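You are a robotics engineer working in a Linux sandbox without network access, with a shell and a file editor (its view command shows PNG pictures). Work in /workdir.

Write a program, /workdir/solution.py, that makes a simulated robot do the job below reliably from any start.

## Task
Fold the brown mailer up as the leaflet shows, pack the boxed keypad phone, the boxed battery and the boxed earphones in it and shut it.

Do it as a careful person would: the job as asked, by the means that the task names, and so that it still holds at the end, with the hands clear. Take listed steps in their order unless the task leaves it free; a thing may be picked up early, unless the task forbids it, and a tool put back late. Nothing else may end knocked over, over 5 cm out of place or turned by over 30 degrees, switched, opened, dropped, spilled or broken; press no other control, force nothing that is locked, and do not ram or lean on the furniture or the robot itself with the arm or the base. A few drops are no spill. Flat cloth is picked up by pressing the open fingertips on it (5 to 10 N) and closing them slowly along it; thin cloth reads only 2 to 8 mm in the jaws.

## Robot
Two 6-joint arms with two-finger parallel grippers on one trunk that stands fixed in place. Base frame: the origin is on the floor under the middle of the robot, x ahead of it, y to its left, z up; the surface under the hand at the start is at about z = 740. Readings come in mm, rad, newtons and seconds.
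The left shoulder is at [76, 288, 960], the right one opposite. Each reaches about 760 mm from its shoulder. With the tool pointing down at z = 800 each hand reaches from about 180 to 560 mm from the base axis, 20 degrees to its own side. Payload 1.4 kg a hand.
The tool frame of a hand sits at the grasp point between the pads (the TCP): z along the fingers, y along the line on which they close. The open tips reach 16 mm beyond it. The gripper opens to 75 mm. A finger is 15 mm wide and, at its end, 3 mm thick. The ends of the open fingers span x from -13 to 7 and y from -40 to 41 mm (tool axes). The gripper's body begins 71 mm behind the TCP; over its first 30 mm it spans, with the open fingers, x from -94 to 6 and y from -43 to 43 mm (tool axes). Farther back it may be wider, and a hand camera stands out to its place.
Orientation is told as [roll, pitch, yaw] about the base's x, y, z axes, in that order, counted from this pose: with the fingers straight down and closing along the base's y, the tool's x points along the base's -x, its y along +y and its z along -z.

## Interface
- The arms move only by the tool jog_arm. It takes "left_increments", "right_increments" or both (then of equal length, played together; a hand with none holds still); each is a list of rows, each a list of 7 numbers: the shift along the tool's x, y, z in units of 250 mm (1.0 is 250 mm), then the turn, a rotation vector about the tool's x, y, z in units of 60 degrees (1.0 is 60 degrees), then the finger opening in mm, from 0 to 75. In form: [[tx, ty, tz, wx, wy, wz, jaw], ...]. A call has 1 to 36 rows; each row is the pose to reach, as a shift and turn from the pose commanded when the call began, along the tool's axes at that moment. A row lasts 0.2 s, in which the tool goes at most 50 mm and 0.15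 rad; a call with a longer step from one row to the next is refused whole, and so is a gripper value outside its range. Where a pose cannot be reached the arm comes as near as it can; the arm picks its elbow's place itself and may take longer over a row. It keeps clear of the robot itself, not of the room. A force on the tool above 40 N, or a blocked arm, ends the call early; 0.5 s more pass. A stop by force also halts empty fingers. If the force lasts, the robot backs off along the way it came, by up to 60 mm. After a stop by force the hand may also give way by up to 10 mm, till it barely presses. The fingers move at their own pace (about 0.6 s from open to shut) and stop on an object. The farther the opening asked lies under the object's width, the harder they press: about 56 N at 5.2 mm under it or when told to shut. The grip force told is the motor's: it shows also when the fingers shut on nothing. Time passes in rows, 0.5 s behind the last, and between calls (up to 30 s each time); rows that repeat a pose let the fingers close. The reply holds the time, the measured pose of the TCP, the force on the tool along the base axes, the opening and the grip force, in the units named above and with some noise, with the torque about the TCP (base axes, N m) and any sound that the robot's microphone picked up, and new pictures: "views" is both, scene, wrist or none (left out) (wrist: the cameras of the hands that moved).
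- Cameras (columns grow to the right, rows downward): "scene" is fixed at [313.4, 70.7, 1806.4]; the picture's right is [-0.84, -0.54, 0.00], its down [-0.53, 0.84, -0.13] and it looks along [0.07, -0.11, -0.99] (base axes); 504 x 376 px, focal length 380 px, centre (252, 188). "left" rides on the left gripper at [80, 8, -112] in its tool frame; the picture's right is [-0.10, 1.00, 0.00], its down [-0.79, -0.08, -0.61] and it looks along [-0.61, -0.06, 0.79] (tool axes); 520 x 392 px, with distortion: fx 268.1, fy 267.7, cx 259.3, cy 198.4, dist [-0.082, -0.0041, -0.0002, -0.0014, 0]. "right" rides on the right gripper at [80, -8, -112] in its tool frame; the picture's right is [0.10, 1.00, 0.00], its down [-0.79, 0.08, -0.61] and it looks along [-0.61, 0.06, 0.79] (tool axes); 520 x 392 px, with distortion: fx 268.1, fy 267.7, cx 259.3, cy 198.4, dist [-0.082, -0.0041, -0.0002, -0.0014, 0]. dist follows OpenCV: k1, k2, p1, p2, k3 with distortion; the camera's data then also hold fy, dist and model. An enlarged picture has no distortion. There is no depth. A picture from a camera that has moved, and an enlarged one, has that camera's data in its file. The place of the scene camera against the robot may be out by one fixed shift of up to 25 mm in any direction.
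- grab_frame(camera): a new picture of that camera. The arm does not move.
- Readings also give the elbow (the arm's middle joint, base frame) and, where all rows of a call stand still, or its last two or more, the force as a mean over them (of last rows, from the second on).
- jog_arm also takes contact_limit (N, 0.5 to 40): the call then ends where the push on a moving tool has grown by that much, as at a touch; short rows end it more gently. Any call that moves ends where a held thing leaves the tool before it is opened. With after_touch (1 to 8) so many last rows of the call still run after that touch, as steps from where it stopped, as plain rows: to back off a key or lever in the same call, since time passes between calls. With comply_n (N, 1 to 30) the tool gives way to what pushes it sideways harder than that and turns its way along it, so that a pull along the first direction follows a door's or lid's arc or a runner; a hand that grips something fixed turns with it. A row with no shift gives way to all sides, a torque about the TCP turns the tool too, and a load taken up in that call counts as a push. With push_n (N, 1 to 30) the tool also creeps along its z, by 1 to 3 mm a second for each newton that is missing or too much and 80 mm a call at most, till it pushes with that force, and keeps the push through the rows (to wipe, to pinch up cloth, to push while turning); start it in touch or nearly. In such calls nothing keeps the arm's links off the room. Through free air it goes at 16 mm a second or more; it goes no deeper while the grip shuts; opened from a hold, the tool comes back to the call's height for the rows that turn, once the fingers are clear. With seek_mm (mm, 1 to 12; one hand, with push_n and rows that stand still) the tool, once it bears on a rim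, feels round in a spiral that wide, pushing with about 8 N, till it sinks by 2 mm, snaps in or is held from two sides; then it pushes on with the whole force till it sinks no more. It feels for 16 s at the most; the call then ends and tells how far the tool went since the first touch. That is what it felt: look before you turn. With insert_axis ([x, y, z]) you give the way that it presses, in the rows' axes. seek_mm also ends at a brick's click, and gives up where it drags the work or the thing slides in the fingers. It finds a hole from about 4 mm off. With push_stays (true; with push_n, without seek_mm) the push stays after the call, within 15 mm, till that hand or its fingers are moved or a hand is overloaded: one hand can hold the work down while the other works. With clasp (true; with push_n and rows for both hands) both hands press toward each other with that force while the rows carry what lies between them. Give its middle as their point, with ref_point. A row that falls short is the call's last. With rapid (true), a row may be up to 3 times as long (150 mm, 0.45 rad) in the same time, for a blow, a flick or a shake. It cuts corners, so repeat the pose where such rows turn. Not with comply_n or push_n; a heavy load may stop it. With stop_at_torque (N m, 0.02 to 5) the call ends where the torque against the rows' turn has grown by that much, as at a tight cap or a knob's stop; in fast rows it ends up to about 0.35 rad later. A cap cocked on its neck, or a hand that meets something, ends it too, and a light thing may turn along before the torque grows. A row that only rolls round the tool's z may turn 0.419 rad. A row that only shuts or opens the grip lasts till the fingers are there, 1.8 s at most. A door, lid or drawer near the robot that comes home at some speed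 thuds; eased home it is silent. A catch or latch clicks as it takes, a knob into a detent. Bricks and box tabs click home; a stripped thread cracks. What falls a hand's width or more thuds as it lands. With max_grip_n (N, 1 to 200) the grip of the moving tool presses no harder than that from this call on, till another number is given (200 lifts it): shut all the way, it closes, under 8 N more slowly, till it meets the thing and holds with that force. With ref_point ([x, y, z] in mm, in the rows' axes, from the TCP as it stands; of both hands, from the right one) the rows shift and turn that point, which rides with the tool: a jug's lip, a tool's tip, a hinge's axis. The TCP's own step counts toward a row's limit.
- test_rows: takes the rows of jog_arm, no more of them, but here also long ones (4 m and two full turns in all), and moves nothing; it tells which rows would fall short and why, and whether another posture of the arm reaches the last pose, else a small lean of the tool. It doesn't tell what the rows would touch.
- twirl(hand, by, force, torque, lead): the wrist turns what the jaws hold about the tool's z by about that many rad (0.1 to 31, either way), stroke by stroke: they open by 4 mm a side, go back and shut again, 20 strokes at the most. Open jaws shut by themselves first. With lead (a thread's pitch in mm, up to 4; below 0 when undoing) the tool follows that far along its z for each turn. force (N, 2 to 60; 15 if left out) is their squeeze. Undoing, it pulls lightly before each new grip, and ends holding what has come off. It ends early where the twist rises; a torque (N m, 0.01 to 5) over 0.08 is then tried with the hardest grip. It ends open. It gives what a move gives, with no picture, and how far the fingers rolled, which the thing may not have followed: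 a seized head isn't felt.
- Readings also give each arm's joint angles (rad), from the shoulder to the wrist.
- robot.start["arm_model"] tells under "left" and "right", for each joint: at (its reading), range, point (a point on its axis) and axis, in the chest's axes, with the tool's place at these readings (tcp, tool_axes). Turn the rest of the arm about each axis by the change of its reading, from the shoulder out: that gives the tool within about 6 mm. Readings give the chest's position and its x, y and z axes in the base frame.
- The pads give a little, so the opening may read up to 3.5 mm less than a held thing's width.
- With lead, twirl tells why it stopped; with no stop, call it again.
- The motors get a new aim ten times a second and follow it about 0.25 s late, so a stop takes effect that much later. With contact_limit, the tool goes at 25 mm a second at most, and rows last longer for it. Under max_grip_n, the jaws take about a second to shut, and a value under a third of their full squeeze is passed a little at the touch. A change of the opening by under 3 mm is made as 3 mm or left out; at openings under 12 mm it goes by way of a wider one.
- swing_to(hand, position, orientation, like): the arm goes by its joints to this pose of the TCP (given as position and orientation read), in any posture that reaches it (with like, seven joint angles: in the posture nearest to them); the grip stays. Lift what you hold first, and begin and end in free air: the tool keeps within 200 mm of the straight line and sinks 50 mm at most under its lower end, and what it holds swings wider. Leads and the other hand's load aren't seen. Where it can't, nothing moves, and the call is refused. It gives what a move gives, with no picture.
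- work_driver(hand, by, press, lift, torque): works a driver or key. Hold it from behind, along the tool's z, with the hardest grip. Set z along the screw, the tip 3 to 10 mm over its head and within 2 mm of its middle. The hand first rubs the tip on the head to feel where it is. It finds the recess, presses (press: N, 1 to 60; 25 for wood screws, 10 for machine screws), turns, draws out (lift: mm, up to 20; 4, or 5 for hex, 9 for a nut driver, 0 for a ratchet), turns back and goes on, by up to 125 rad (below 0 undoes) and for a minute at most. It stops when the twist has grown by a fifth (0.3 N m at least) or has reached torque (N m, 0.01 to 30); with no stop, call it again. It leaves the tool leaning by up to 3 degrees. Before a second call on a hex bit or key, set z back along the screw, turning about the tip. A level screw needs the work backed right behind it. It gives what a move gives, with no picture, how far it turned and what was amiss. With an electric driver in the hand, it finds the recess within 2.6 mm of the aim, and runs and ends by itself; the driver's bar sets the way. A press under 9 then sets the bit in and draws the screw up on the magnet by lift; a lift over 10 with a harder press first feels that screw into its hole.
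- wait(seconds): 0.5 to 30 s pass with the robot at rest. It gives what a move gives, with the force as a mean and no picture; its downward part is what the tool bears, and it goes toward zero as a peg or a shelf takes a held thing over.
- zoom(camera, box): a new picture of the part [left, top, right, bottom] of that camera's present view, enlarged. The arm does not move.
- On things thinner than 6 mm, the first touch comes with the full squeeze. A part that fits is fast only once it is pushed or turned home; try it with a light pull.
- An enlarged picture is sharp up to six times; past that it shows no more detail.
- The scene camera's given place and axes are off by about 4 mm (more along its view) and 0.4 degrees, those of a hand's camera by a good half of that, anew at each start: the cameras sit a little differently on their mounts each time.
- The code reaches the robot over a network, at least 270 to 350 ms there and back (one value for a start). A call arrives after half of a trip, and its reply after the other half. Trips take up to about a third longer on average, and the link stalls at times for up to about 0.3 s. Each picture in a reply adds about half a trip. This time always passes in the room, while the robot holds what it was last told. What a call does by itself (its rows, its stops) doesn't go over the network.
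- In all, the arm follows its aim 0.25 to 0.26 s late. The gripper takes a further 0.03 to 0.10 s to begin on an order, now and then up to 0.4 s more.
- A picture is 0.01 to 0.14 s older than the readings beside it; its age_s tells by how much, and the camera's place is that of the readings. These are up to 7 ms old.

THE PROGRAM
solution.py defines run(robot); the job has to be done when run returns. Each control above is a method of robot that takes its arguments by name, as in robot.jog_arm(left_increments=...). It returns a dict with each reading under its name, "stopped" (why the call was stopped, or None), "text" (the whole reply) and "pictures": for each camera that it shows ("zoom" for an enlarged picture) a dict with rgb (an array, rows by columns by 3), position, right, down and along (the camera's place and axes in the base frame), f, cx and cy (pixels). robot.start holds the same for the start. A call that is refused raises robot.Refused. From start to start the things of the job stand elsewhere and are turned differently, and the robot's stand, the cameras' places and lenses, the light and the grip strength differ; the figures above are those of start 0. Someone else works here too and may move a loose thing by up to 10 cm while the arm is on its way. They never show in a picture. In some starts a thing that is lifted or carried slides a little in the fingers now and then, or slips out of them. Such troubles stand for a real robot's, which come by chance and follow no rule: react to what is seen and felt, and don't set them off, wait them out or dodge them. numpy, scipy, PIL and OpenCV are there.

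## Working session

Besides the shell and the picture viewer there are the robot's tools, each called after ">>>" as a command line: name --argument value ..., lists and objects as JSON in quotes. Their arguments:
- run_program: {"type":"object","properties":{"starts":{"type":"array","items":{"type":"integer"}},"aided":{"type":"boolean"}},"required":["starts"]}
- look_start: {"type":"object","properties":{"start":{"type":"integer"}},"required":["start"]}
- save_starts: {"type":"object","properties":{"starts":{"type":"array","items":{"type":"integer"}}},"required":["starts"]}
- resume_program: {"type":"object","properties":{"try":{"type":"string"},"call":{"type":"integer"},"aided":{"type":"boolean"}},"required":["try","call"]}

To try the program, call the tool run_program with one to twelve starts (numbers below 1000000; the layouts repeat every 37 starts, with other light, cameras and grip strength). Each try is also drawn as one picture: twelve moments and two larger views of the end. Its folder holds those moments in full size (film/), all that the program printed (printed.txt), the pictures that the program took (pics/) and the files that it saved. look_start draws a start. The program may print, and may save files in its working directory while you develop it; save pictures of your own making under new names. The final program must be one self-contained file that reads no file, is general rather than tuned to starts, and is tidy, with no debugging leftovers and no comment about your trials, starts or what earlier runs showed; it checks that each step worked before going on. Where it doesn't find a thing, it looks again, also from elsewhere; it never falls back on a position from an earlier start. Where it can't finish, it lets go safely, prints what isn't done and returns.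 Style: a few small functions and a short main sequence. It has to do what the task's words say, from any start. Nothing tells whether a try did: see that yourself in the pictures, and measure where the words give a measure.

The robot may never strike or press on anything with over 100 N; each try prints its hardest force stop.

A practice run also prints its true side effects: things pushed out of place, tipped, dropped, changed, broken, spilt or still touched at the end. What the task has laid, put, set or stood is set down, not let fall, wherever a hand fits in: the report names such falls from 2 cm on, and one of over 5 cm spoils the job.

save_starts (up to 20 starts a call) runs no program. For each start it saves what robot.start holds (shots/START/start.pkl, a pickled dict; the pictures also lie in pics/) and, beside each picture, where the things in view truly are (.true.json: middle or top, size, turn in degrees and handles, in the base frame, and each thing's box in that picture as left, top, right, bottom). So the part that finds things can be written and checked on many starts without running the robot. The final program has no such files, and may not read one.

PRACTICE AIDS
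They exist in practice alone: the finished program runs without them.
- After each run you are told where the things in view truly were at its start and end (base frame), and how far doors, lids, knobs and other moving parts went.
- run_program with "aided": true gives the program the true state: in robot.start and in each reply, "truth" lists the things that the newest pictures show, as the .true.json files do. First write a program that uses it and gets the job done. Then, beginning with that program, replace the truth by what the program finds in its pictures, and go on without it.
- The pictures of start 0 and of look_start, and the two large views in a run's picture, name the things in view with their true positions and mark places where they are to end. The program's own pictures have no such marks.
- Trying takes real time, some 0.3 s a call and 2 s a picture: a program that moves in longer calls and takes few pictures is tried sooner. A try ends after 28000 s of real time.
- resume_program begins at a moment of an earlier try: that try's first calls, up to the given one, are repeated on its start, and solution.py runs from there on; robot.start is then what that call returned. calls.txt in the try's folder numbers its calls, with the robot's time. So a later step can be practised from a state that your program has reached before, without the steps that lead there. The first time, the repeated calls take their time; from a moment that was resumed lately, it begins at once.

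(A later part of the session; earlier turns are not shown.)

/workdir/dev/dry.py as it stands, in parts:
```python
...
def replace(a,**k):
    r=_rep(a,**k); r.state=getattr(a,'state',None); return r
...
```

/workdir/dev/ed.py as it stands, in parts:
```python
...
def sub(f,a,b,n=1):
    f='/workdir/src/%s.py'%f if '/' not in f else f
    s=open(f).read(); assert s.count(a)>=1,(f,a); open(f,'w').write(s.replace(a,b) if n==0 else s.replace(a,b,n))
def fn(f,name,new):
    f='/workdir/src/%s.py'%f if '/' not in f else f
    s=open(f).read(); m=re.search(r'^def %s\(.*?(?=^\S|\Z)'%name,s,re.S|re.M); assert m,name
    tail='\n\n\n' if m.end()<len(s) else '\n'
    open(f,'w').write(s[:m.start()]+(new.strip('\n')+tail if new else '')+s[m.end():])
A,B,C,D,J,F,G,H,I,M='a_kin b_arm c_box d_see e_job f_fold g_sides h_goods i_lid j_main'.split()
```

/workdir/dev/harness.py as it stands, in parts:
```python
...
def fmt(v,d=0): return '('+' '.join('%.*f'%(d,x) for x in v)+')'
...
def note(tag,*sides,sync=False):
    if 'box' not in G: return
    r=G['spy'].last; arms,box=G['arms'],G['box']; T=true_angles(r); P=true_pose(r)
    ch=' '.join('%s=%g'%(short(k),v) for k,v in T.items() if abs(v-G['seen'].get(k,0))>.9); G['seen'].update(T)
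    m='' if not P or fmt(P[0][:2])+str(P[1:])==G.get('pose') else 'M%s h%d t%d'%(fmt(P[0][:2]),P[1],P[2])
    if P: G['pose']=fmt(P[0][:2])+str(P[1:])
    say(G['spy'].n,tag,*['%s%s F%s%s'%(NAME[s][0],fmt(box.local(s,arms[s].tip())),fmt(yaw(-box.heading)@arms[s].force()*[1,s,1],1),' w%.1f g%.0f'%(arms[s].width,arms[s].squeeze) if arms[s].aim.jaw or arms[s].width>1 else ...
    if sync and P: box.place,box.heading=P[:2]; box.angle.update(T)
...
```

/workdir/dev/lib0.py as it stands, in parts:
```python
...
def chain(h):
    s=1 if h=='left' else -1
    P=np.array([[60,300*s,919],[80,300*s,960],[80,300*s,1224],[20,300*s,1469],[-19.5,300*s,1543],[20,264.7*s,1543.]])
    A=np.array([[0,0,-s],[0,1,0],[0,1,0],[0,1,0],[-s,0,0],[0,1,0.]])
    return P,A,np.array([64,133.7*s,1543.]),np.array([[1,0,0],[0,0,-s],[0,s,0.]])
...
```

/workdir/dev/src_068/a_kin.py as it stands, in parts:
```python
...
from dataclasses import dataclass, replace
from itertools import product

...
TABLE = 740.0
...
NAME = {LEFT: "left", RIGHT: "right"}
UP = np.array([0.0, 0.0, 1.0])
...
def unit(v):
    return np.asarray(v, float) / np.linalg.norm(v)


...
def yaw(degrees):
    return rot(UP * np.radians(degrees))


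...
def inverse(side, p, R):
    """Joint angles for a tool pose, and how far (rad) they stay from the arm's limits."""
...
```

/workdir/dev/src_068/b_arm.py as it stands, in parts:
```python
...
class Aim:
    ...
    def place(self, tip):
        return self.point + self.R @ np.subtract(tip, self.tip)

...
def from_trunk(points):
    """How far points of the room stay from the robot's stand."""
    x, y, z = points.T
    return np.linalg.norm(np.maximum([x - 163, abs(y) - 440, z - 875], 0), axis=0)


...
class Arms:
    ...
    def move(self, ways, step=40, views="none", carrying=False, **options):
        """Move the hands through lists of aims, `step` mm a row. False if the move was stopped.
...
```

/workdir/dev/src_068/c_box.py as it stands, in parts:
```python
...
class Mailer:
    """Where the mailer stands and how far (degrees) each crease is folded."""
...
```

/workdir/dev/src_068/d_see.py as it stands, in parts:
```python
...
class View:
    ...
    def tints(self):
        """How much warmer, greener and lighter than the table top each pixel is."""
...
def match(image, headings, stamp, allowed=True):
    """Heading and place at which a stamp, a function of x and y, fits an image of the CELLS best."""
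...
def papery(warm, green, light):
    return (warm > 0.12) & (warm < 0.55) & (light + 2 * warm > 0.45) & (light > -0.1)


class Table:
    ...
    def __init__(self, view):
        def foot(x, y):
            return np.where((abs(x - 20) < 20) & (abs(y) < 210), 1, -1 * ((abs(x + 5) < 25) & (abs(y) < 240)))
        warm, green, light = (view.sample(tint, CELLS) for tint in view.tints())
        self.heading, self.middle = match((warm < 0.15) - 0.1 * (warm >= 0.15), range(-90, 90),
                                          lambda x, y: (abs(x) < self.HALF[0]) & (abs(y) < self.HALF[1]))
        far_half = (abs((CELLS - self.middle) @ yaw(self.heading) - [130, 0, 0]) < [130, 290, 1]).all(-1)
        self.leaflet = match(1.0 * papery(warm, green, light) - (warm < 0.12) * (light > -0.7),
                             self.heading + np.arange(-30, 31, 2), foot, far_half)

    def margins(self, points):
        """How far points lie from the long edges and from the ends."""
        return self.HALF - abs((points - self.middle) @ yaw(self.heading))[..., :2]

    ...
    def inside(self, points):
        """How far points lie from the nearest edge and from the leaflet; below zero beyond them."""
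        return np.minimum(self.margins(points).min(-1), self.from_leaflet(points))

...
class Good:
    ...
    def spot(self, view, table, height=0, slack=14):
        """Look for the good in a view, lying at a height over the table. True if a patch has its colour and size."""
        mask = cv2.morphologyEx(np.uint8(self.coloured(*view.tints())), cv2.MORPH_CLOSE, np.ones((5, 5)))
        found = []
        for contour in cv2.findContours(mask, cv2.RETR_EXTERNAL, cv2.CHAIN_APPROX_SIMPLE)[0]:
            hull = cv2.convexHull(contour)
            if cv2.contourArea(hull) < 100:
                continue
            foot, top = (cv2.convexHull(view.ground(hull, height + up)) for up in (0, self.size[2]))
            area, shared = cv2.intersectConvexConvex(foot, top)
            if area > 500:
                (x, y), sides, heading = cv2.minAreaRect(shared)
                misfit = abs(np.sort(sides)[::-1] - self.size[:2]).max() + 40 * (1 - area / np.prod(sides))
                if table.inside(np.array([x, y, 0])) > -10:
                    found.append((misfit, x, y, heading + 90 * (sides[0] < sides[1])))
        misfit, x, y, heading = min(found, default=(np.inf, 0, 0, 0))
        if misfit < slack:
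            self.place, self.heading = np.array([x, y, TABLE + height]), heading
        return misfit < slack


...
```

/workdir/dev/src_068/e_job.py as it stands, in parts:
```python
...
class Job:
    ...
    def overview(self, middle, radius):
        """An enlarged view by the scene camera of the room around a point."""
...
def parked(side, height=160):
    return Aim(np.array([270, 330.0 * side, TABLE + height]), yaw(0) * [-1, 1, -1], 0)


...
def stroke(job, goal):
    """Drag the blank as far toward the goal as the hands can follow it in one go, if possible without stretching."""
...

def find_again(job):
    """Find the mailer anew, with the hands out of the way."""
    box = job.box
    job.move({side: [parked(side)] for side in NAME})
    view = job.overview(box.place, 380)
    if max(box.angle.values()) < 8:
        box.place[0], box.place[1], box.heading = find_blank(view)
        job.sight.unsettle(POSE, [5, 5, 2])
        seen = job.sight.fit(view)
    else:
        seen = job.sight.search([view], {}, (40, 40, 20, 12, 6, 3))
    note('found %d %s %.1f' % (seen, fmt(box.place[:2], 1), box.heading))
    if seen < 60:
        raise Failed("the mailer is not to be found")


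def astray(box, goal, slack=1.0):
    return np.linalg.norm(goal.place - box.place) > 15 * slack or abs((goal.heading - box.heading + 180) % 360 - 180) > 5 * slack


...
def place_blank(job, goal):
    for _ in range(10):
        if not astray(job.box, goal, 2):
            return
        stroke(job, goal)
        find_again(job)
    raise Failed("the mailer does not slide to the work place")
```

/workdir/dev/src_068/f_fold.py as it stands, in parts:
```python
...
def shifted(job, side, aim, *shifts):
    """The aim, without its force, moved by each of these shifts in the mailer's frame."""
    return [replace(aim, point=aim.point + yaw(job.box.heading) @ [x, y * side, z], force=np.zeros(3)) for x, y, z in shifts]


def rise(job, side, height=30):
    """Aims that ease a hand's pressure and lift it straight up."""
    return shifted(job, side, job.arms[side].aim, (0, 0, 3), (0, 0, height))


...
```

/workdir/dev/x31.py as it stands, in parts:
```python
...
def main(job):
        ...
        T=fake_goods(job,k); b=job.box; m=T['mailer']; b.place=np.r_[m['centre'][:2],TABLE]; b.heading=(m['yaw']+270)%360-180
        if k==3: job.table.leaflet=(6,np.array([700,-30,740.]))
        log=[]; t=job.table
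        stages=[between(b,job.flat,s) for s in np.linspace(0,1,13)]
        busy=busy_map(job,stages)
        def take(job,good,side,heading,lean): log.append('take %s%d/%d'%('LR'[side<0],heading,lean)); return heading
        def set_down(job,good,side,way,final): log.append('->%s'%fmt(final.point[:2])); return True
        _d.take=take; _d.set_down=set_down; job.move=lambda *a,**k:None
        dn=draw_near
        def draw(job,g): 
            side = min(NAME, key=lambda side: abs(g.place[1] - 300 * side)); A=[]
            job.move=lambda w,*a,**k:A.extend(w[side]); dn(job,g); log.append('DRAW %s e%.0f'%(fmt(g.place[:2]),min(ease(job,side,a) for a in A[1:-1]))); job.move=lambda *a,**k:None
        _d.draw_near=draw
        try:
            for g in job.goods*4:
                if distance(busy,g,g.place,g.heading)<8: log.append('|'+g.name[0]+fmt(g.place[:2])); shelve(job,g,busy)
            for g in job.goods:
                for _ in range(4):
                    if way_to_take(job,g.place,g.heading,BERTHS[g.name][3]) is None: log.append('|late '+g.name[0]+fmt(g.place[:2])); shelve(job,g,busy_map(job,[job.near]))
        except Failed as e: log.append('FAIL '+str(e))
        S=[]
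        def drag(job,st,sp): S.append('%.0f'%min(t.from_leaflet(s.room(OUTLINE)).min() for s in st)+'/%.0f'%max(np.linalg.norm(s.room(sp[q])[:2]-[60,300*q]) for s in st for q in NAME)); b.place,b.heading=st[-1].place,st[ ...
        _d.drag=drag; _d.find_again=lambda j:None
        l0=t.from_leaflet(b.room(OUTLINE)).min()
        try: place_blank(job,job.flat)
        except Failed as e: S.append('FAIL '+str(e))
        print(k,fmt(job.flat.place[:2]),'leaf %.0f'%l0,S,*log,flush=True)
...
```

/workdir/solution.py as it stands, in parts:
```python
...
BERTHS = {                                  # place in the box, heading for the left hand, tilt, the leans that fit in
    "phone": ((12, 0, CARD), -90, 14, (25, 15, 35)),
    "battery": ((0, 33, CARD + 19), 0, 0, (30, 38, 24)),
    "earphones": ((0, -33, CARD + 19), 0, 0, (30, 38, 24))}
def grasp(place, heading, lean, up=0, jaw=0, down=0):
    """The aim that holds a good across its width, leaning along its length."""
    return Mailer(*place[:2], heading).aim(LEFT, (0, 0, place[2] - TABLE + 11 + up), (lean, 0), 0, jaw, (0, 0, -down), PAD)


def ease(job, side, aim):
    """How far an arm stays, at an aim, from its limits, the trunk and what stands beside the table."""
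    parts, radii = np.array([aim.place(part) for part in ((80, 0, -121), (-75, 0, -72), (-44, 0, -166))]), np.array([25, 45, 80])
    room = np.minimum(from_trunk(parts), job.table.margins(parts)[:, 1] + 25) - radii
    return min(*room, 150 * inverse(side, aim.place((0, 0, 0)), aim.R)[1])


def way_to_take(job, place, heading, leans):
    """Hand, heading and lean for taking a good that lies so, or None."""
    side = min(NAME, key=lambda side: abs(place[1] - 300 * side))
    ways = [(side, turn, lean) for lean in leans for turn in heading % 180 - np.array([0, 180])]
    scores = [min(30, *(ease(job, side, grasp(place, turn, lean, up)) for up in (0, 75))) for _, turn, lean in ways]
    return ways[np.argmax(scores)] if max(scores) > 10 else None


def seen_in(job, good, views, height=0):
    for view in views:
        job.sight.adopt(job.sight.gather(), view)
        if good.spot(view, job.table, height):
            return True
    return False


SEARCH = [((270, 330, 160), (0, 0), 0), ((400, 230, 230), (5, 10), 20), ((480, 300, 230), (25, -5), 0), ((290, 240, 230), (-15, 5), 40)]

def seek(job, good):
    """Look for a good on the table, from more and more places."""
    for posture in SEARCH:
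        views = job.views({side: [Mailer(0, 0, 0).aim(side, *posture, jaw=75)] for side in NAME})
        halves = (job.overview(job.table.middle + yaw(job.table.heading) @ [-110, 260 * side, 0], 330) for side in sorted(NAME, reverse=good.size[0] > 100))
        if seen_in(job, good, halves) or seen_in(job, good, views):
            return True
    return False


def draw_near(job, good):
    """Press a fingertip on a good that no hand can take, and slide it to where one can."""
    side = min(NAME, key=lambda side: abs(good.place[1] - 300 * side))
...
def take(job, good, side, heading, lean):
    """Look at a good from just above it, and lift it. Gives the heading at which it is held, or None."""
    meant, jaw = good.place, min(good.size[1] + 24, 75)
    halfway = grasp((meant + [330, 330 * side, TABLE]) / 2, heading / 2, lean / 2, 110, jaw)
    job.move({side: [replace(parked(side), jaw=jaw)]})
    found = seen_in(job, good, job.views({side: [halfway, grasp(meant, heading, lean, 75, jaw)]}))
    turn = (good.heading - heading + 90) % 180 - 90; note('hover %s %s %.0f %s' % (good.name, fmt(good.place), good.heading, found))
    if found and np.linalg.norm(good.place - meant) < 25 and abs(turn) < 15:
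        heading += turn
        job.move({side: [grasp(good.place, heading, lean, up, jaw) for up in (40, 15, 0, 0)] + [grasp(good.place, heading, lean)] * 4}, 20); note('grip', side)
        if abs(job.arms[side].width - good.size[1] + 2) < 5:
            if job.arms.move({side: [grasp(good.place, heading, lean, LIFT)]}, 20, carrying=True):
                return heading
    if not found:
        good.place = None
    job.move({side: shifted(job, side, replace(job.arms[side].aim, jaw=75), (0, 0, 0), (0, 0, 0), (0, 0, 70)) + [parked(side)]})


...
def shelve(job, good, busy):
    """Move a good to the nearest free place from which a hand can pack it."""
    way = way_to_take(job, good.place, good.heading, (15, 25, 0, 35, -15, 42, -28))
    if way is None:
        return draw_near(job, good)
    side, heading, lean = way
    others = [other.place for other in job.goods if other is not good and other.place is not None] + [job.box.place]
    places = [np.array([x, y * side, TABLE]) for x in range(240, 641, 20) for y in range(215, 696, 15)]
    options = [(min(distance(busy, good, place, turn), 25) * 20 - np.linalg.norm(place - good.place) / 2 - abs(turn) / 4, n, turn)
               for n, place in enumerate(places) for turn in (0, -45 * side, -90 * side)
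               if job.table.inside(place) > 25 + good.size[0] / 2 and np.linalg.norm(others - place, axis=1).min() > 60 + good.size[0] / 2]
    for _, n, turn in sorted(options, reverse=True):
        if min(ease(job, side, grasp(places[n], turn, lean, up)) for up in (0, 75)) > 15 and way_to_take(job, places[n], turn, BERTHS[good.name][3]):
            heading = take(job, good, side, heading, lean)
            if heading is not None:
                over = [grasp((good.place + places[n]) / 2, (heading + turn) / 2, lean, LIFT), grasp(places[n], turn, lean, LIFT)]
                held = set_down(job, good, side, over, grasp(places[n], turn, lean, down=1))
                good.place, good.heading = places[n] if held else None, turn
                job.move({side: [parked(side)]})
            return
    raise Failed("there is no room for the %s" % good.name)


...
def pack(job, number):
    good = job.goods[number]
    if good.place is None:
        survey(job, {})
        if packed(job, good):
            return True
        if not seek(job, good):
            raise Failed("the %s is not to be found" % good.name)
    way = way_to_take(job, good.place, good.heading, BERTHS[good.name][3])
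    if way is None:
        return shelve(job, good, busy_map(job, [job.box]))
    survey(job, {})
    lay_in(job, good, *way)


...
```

View /workdir/dev/a.png

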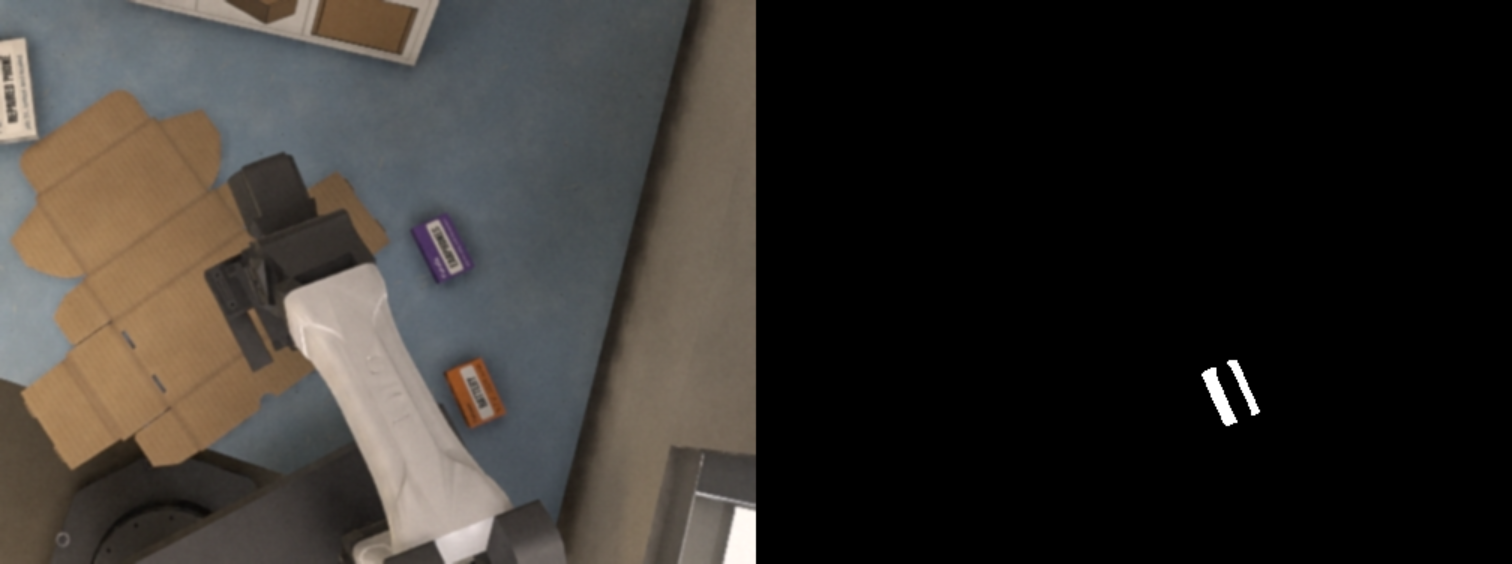

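```bash
cd /workdir/dev; cat > /tmp/e.py <<'E'
from ed import *
sub(D,'''        mask = cv2.morphologyEx(np.uint8(self.coloured(*view.tints())), cv2.MORPH_CLOSE, np.ones((5, 5)))
        found = []
        for contour in cv2.findContours(mask, cv2.RETR_EXTERNAL, cv2.CHAIN_APPROX_SIMPLE)[0]:
''','''        mask, found = np.uint8(self.coloured(*view.tints())), []
        joined = [cv2.morphologyEx(mask, cv2.MORPH_CLOSE, np.ones((size, size))) for size in (5, 15, 45)]
        for contour in chain(*(cv2.findContours(patches, cv2.RETR_EXTERNAL, cv2.CHAIN_APPROX_SIMPLE)[0] for patches in joined)):
''')
sub(A,"from itertools import product","from itertools import chain, product")
sub(D,'''        self.heading, self.middle = match((warm < 0.15) - 0.1 * (warm >= 0.15), range(-90, 90),
''','''        bare = (warm < 0.15) & (light > -0.7)
        self.heading, self.middle = match(bare - 0.1 * (warm >= 0.15), range(-90, 90),
''')
sub(D,"1.0 * papery(warm, green, light) - (warm < 0.12) * (light > -0.7),","1.0 * papery(warm, green, light) - bare * (warm < 0.12),")
fn(H,'ease','''
def ease(job, side, aim):
    """How far an arm stays, at an aim, from its limits, the trunk, the table and what stands beside it."""
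    parts = np.array([aim.place(part) for part in ((80, 0, -121), (-75, 0, -72), (-44, 0, -166))])
    room = [from_trunk(parts) - [25, 45, 80], job.table.margins(parts)[:, 1] - [20, 20, 55], parts[:, 2] - TABLE - [15, 15, 60]]
    return min(np.min(room), 150 * inverse(side, aim.place((0, 0, 0)), aim.R)[1])


def hover(good, place, heading, lean, jaw=0):
    """The aim over a good from which the hand's camera sees all of it."""
    back = max(good.size[0] - 70, 0) * np.clip(lean / 50, 0, 0.7)
    return grasp(place - back * yaw(heading)[:, 0], heading, lean, 75, jaw)


def comfort(job, good, side, *posture):
    return min(30, ease(job, side, grasp(*posture)), ease(job, side, hover(good, *posture)))
''')
fn(H,'way_to_take','''
def way_to_take(job, good, place, heading, leans, least=10):
    """Hand, heading and lean for taking a good that lies so, or None."""
    side = min(NAME, key=lambda side: abs(place[1] - 300 * side))
    ways = [(side, turn, lean) for lean in leans for turn in heading % 180 - np.array([0, 180])]
    scores = [comfort(job, good, side, place, turn, lean) for _, turn, lean in ways]
    return ways[np.argmax(scores)] if max(scores) > least else None
''')
fn(H,'seek','''
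def seek(job, good):
    """Look for a good on the table, from more and more places."""
    for posture in SEARCH:
        aims = {side: Mailer(0, 0, 0).aim(side, *posture, jaw=75) for side in NAME}
        views = job.views({side: [aim if ease(job, side, aim) > 10 else parked(side)] for side, aim in aims.items()})
        halves = (job.overview(job.table.middle + yaw(job.table.heading) @ [-110, 260 * side, 0], 330) for side in sorted(NAME, reverse=good.size[0] > 100))
        if seen_in(job, good, halves) or seen_in(job, good, views):
            return True
    good.place = None
    return False
''')
fn(H,'draw_near','''
def slide(job, good, hooked):
    """Slide a good toward the place beside the mailer, with a fingertip pressed on it or hooked behind it."""
    side = min(NAME, key=lambda side: abs(good.place[1] - 300 * side))
    way = unit(job.near.place + [20, 310 * side, 0] - good.place)
    rim = min(np.array(good.size) / 2 / (abs(way @ yaw(good.heading)) + 1e-6))
    start = good.place + (7 * UP - (rim + 22) * way if hooked else (good.size[2] + 1) * UP)

    def finger(posture, shift, up, press=0):
        aim = Mailer(0, 0, 0).aim(side, (0, 0, 0), posture[:2], posture[2])
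        return replace(aim, point=start + shift * way + up * UP, force=press * (not hooked) * (0.45 * way * (shift > 0) - UP))

    def merit(posture):
        return min(35, *(ease(job, side, finger(posture, *at)) for at in product((0, 90), (0, 60)))) - np.abs(posture) @ [0.1, 0.1, 0.02]
    best = max(product((-25, -10, 10, 25, 35, 45), (-25, -10, 10, 25), (0, -45, -90, 45, 85)), key=merit)
    job.move({side: [parked(side), finger(best, 0, 60), finger(best, 0, 10)]})
    job.arms.move({side: [finger(best, *at) for at in ((0, 0, 1), (0, 0, 11), (5, 0, 11), (90, 0, 11), (90, 3))]}, 10); note('slid %s %s' % (hooked, best), side)
    job.move({side: rise(job, side, 60) + [parked(side)]})


def draw_near(job, good):
    """Bring a good that no hand can take to where one can."""
    for hooked in (False, True):
        was = good.place
        slide(job, good, hooked)
        if not seek(job, good) or np.linalg.norm(good.place - was) > 40:
            return
''')
sub(H,"job.views({side: [halfway, grasp(meant, heading, lean, 75, jaw)]})","job.views({side: [halfway, hover(good, meant, heading, lean, jaw)]})")
sub(H,'''    if not found:
        good.place = None
    job.move({side: shifted(job, side, replace(job.arms[side].aim, jaw=75), (0, 0, 0), (0, 0, 0), (0, 0, 70)) + [parked(side)]})
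''','''        job.move({side: [replace(job.arms[side].aim, jaw=75)] * 3 + [grasp(good.place, heading, lean, 75, 75)]})
    if not found:
        good.place = None
    job.move({side: [parked(side)]})
''')
sub(H,"way = way_to_take(job, good.place, good.heading, (15,","way = way_to_take(job, good, good.place, good.heading, (15,")
sub(H,"way = way_to_take(job, good.place, good.heading, BERTHS","way = way_to_take(job, good, good.place, good.heading, BERTHS")
sub(H,'''    others = [other.place for other in job.goods if other is not good and other.place is not None] + [job.box.place]
    places = [np.array([x, y * side, TABLE]) for x in range(240, 641, 20) for y in range(215, 696, 15)]
''','''    others = [other for other in job.goods if other is not good and other.place is not None]
    places = [np.array([x, y * side, TABLE]) for x in range(240, 641, 20) for y in range(215, 696, 15)]
    places = [place for place in places if job.table.inside(place) > 25 + good.size[0] / 2
              and all(np.linalg.norm(other.place - place) > 25 + (good.size[0] + other.size[0]) / 2 for other in others)]
''')
sub(H,'''for turn in (0, -45 * side, -90 * side)
               if job.table.inside(place) > 25 + good.size[0] / 2 and np.linalg.norm(others - place, axis=1).min() > 60 + good.size[0] / 2]
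''','''for turn in (0, -45 * side, -90 * side)]
''')
sub(H,"if min(ease(job, side, grasp(places[n], turn, lean, up)) for up in (0, 75)) > 15 and way_to_take(job, places[n], turn, BERTHS[good.name][3]):",
"if comfort(job, good, side, places[n], turn, lean) > 15 and way_to_take(job, good, places[n], turn, BERTHS[good.name][3], 20):")
sub(J,'''        if not astray(job.box, goal, 2):
            return
        stroke(job, goal)
        find_again(job)
''','''        find_again(job)
        if not astray(job.box, goal, 2):
            return
        stroke(job, goal)
''')
sub('/workdir/dev/x31.py',"if way_to_take(job,g.place","if way_to_take(job,g,g.place")
sub('/workdir/dev/x31.py',"job.move=lambda w,*a,**k:A.extend(w[side]); dn(job,g); log.append('DRAW %s e%.0f'%(fmt(g.place[:2]),min(ease(job,side,a) for a in A[1:-1]))); job.move=lambda *a,**k:None",
"""job.move=job.arms.move=lambda w,*a,**k:A.extend(w[side]); E=[]
            for hooked in (True,False): A.clear(); slide(job,g,hooked); E.append(min(ease(job,side,a) for a in A[1:8]))
            g.place=A[6].point*[1,1,0]+TABLE*UP; log.append('DRAW %s e%s'%(fmt(g.place[:2]),fmt(E))); job.move=lambda *a,**k:None""")
E
PYTHONPATH=. python /tmp/e.py; cd ..; time ./dry x31 "ks=range(37)" 2>&1 | cut -c1-260; grep -n "def site" -A6 src/d_see.py; cat dev/x24.py | head -20
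```

```text
0 (400 -10) leaf 58 ['31/464', '48/494', '73/449'] |p(357 338) take L-62/0 ->(360 365) |e(305 -235) take R-24/0 ->(340 -350)
1 (400 20) leaf 70 ['32/468', '28/398'] |b(425 -171) take R-40/15 ->(460 -305) |e(296 -182) take R12/0 ->(340 -320)
2 (360 20) leaf 9 ['6/443', '3/463', '3/360'] |late e(254 -331) take R8/-28 ->(260 -335)
3 (400 18) leaf 141 ['69/464', '23/467', '-3/398'] |p(340 376) take L57/15 ->(340 410) |b(298 -237) take R-3/0 ->(340 -320) |e(544 -175) take R-64/15 ->(540 -305)
4 (325 20) leaf 57 ['7/449', '9/454', '-1/379'] |p(386 368) take L-7/15 ->(380 410) |b(284 -298) take R-64/15 ->(340 -365) |e(416 -293) take R-88/15 ->(420 -305)
5 (390 8) leaf 99 ['3/395'] |p(289 370) take L-56/15 ->(320 395) |b(356 -301) take R-72/15 ->(360 -320) |e(270 -254) take R86/15 ->(460 -320)
6 (395 18) leaf 60 ['-4/473'] |b(288 -248) take R72/15 ->(340 -320) |e(431 -211) take R69/15 ->(440 -320) |late p(283 392) take L17/-15 ->(320 410)
7 (400 20) leaf 128 ['49/363'] |p(426 388) take L98/15 ->(420 410) |b(370 -238) take R-9/15 ->(380 -320) |e(557 -141) DRAW (502 -212) e(81 65) |e(502 -212) take R109/15 ->(500 -305)
8 (400 5) leaf 90 ['89/440'] |p(662 327) take L-50/42 ->(640 395) |b(402 -280) take R17/15 ->(400 -335)
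9 (400 2) leaf 165 ['105/465', '48/463', '30/393'] |p(486 363) take L77/15 ->(480 395) |b(366 -229) take R-14/15 ->(360 -335) |late e(512 -364) take R63/0 ->(520 -365)
10 (400 5) leaf 23 ['23/394'] |p(359 304) take L-42/15 ->(360 395)
11 (400 20) leaf 127 ['94/436', '80/477', '71/398'] |p(504 367) take L-35/15 ->(500 410) |b(416 -261) take R79/15 ->(420 -320) |late e(632 -224) take R127/-28 ->(560 -320)
12 (400 20) leaf 20 ['20/401'] |p(392 409) take L-31/15 ->(400 410) |b(447 -202) take R6/15 ->(440 -320)
13 (400 11) leaf 130 ['38/403'] |p(477 375) take L84/15 ->(480 410) |e(544 -226) take R91/15 ->(440 -335)
14 (400 -5) leaf 33 ['32/449'] |p(370 388) take L108/15 ->(380 395) |b(566 -305) take R0/15 ->(560 -335) |e(605 -218) DRAW (528 -264) e(35 91) |e(528 -264) take R90/15 ->(460 -335)
15 (400 -5) leaf 105 ['48/439', '21/474', '5/392'] |p(298 322) take L80/15 ->(320 380) |b(301 -325) take R-66/15 ->(340 -350) |e(445 -323) take R-9/15 ->(440 -350)
16 (385 5) leaf 29 ['3/406'] |p(452 376) take L75/15 ->(460 395) |b(343 -290) take R-64/15 ->(340 -335) |e(459 -213) take R16/15 ->(460 -320)
17 (400 -10) leaf 2 ['2/448'] |p(332 307) take L115/0 ->(320 350) |b(231 -201) DRAW (309 -245) e(24 41) |p(320 350) take L0/0 ->(320 350) |b(309 -245) take R95/15 ->(420 -425) |p(320 350) take L0/0 ->(320 350) |p(320 350) take L0/0 ->(320 350)
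18 (400 2) leaf 52 ['52/457'] |p(435 355) take L96/15 ->(440 395) |b(427 -272) take R80/15 ->(420 -335)
19 (424 -2) leaf 129 ['109/487', '115/424'] |b(544 -319) take R-55/15 ->(540 -335) |late e(699 -279) DRAW (610 -290) e(45 42) |late e(610 -290) DRAW (520 -302) e(57 82)
20 (400 20) leaf 19 ['19/485', '33/450'] |p(294 328) take L-70/15 ->(320 410) |b(263 -208) take R63/0 ->(480 -305)
21 (400 20) leaf 33 ['22/448', '39/429'] |p(354 382) take L-57/15 ->(360 410) |b(586 -216) take R-38/25 ->(620 -245)
22 (380 -10) leaf 86 ['54/474', '2/447'] |p(347 306) take L-50/0 ->(340 365) |late e(441 -424) take R53/0 ->(440 -425)
23 (435 -93) leaf 112 ['112/495', '122/494', '137/486'] |p(713 -169) DRAW (646 -229) e(24 35) |p(646 -229) take R-18/35 ->(560 -440) |late b(143 -497) take R-4/-28 ->(240 -470)
24 (335 20) leaf 18 ['1/338'] |p(407 358) take L-51/15 ->(400 410) |b(344 -275) take R-46/15 ->(340 -320)
25 (455 -148) leaf 80 ['80/606', '147/556'] |p(667 -74) DRAW (628 -155) e(42 44) |p(628 -155) take R-38/42 ->(420 -665) |late b(143 -520) take R-139/15 ->(240 -485)
26 (400 2) leaf 13 ['13/375'] |p(380 378) take L-12/15 ->(380 395) |b(430 -277) take R-48/15 ->(440 -335) |late e(615 -252) DRAW (529 -280) e(57 74)
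27 (442 -114) leaf 105 ['96/548', '129/499'] |p(625 -26) take R44/42 ->(440 -545) |e(226 -310) take R-33/-28 ->(300 -530)
28 (400 20) leaf 110 ['45/461'] |b(350 -181) take R91/15 ->(520 -305)
29 (400 8) leaf 122 ['33/386'] |p(584 281) DRAW (497 304) e(40 94) |e(507 -222) take R70/15 ->(500 -320) |p(497 304) take L95/15 ->(500 395)
30 (400 -10) leaf 125 ['125/386'] |p(569 327) take L-49/15 ->(560 380)
31 (400 11) leaf 84 ['83/474'] |p(383 388) take L117/15 ->(380 395)
32 (400 20) leaf 74 ['74/463', '83/435'] |p(367 417) take L48/15 ->(360 410) |e(594 -212) take R-43/25 ->(620 -245)
33 (400 20) leaf 77 ['35/471'] |b(660 -146) take R35/42 ->(640 -215)
34 (340 20) leaf 95 ['3/426'] |b(212 -262) take R-58/-28 ->(260 -335) |e(372 -238) take R110/15 ->(400 -305) |late p(284 423) take L21/-15 ->(320 425)
35 (395 2) leaf 41 ['4/389'] |p(321 362) take L105/15 ->(320 380) |b(526 -316) take R-74/15 ->(520 -320)
36 (400 20) leaf 87 ['68/448'] |b(447 -255) take R17/15 ->(460 -305) |e(293 -211) take R91/15 ->(340 -320)
rows 0 aims 0
207:    def site(self, x, heading=0):
208-        """A place for the mailer x mm ahead of the robot, moved off the nearer end and onto the table as far as need be."""
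209-        place, inward = np.array([x, np.clip(0.4 * self.middle[1], -10, 20), TABLE]), yaw(self.heading)[:, 0]
210-        lack, way = max(75 + 20 * abs(inward[1]) - self.margins(place)[0], 0), inward * [1, 2.5, 0]
211-        return Mailer(*(place + lack * way / (way @ inward))[:2], heading)
212-
213-
def main(job):
    b=job.box; job.arms.clicks=0
    b.angle.update({BACK:85,FRONT:89,**{ear(w,s):85 for w in END for s in NAME}})
    job.measure=lambda w,f:job.move(w)
    b.angle.update({('outer',1):51,('rim',1):50,('inner',1):60}); job.arms.state=dict(b.angle); job.move({s:[aside(job,s)] for s in NAME})
    print(fold_side(job,1), len(job.arms.all)); print(fold_side(job,1))
real	0m29.993s
user	0m29.937s
sys	0m0.228s
```

```bash
cd /workdir; ls; wc -l src/*.py; cat mk; cat dev/full.py; cat dev/harness.py
```

```text
__pycache__
dev
dry
mk
pics
runs
shots
solution.py
src
start0
   85 src/a_kin.py
  160 src/b_arm.py
   72 src/c_box.py
  365 src/d_see.py
  196 src/e_job.py
  262 src/f_fold.py
  143 src/g_sides.py
  225 src/h_goods.py
   87 src/i_lid.py
   70 src/j_main.py
 1665 total
#!/bin/bash
# ./mk x1 : build solution.py from an experiment
cd /workdir; cat src/*.py dev/harness.py dev/$1.py dev/runner.py > solution.py; python -m py_compile solution.py

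def main(job):
    for n,(name,*step) in enumerate(STEPS):
        if FIRST<=n<=LAST:
            say('##',n,name)
            if not achieve(job,*step):
                withdraw(job); raise Failed(name)
            checkpoint('s%d'%n)
    print('DONE')
FIRST,LAST=0,99
RESUME=None
LIMIT=5400


# ======== practice harness
import pickle, sys, os
np.set_printoptions(precision=2,suppress=True,linewidth=200)
def say(*a): open('notes.txt','a').write(' '.join(map(str,a))+'\n')
def fmt(v,d=0): return '('+' '.join('%.*f'%(d,x) for x in v)+')'
import time, traceback
T0=time.time()
def why(e): return str(e)+' @'+' '.join('%s:%d'%(f.name,f.lineno) for f in traceback.extract_tb(e.__traceback__)[1:]) 
class Spy:
    def __init__(s,r,n=0): s._r=r; s.n=n; s.start=r.start; s.last=r.start; s.Refused=r.Refused; s.log=[]; s.pics=[]
    def __getattr__(s,k):
        def call(**a):
            if time.time()-T0>globals().get('LIMIT',5000): raise SystemExit
            r=s.last=getattr(s._r,k)(**a); s.n+=1
            for key in r:
                if 'reach' in key or 'sound' in key or 'heard' in key: say('  !',s.n,key[:22],str(r[key])[:110])
            if r.get('stopped'): say('  STOP',s.n,r['stopped'][:100])
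            s.log.append({**{x:r[x] for x in r if x!='pictures'},'n':s.n})
            if r.get('pictures'): pickle.dump({**r,'n':s.n},open('p%04d.pkl'%s.n,'wb'))
            return r
        return call
TN={'front wall':'front','back wall':'back','lid':'lid','tuck flap':'tuck','front ear':'front ear','back ear':'back ear','outer wall':'outer','wall top':'rim','inner wall':'inner','lid wing':'wing'}
def true_angles(r):
    out={}
    for t in r.get('truth') or []:
        if 'now' in t:
            w=t['name'].split()[2:]; s={'left':1,'right':-1}.get(w[0],0); out[TN[' '.join(w[abs(s):])],s]=t['now']
    return out
def true_pose(r):
    for t in r.get('truth') or []:
        if t['name']=='brown mailer': return np.array([*t['centre'][:2],TABLE]),(t['yaw']+270)%360-180,t['tilt']
def short(k): return ''.join(w[0] for w in k[0].split())+{0:k[0][1:3],1:'L',-1:'R'}[k[1]]
G={'seen':{}}
def note(tag,*sides,sync=False):
    if 'box' not in G: return
    r=G['spy'].last; arms,box=G['arms'],G['box']; T=true_angles(r); P=true_pose(r)
    ch=' '.join('%s=%g'%(short(k),v) for k,v in T.items() if abs(v-G['seen'].get(k,0))>.9); G['seen'].update(T)
    m='' if not P or fmt(P[0][:2])+str(P[1:])==G.get('pose') else 'M%s h%d t%d'%(fmt(P[0][:2]),P[1],P[2])
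    if P: G['pose']=fmt(P[0][:2])+str(P[1:])
    say(G['spy'].n,tag,*['%s%s F%s%s'%(NAME[s][0],fmt(box.local(s,arms[s].tip())),fmt(yaw(-box.heading)@arms[s].force()*[1,s,1],1),' w%.1f g%.0f'%(arms[s].width,arms[s].squeeze) if arms[s].aim.jaw or arms[s].width>1 else '') for s in sides],m,ch)
    if sync and P: box.place,box.heading=P[:2]; box.angle.update(T)
_search=Sight.search
def _s2(self,views,folds,*a):
    n=_search(self,views,folds,*a); T=true_angles(G['spy'].last); b=self.box; P=true_pose(G['spy'].last)
    say(G['spy'].n,' see',n,fmt(b.place[:2],1),'%.1f'%b.heading,'/%s %d'%(fmt(P[0][:2]),P[1]) if P else '',' '.join('%s=%.1f/%s'%(short(f),b.angle[f],T.get(f)) for f in folds)); return n
Sight.search=_s2
def checkpoint(name):
    say('   real %.0f'%(time.time()-T0))
    j=G['job']; a=j.arms; d={k:v for k,v in vars(j).items() if k not in('robot','arms','box','sight','scene','table','goods')}; d.update({k:vars(d[k]) for k in('flat','middle','far','near')}); d['_t']=vars(j.table); d['_g']=[(g.place,g.heading) for g in j.goods]
    pickle.dump(dict(n=G['spy'].n,arms={s:dict(command=a[s].command,error=a[s].error,aim=vars(a[s].aim)) for s in NAME},box=vars(j.box),sight=(j.sight.state,j.sight.doubt),scene=j.scene.lens,rest=d),open('ck_%s.pkl'%name,'wb')); say('== checkpoint',name,G['spy'].n,'t=%.0f'%G['spy'].last.get('time',0))
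def begin(robot,resume=None):
    spy=G['spy']=Spy(robot)
    if resume:
        import glob
        d=pickle.load(open(glob.glob('/workdir/runs/%s*/ck_%s.pkl'%resume)[0],'rb')); spy.n=d['n']
        j=Job.__new__(Job); j.robot=spy; j.arms=arms=Arms(spy); j.box=Mailer(0,0,0); vars(j.box).update(d['box']); j.scene=View(d['scene']); j.sight=Sight(arms,j.box); j.sight.state,j.sight.doubt=d['sight']; vars(j).update(d['rest'])
        j.goods=goods()
        for k in('flat','middle','far','near'):
            m=Mailer(0,0,0); vars(m).update(d['rest'][k]); setattr(j,k,m)
        if '_t' in d['rest']:
            j.table=Table.__new__(Table); vars(j.table).update(j._t)
            for g,v in zip(j.goods,j._g): g.place,g.heading=v
        else: j.table=Table(j.scene)
        for s in NAME: vars(arms[s]).update(d['arms'][s]); arms[s].aim=Aim(**d['arms'][s]['aim'])
    else: j=Job(spy)
    G.update(job=j,arms=j.arms,box=j.box); return j
def end():
    pickle.dump(G['spy'].log,open('log.pkl','wb'))
def variant(side): return int(abs(G['spy'].start['left_position'][0])*10+(side>0))%3
```

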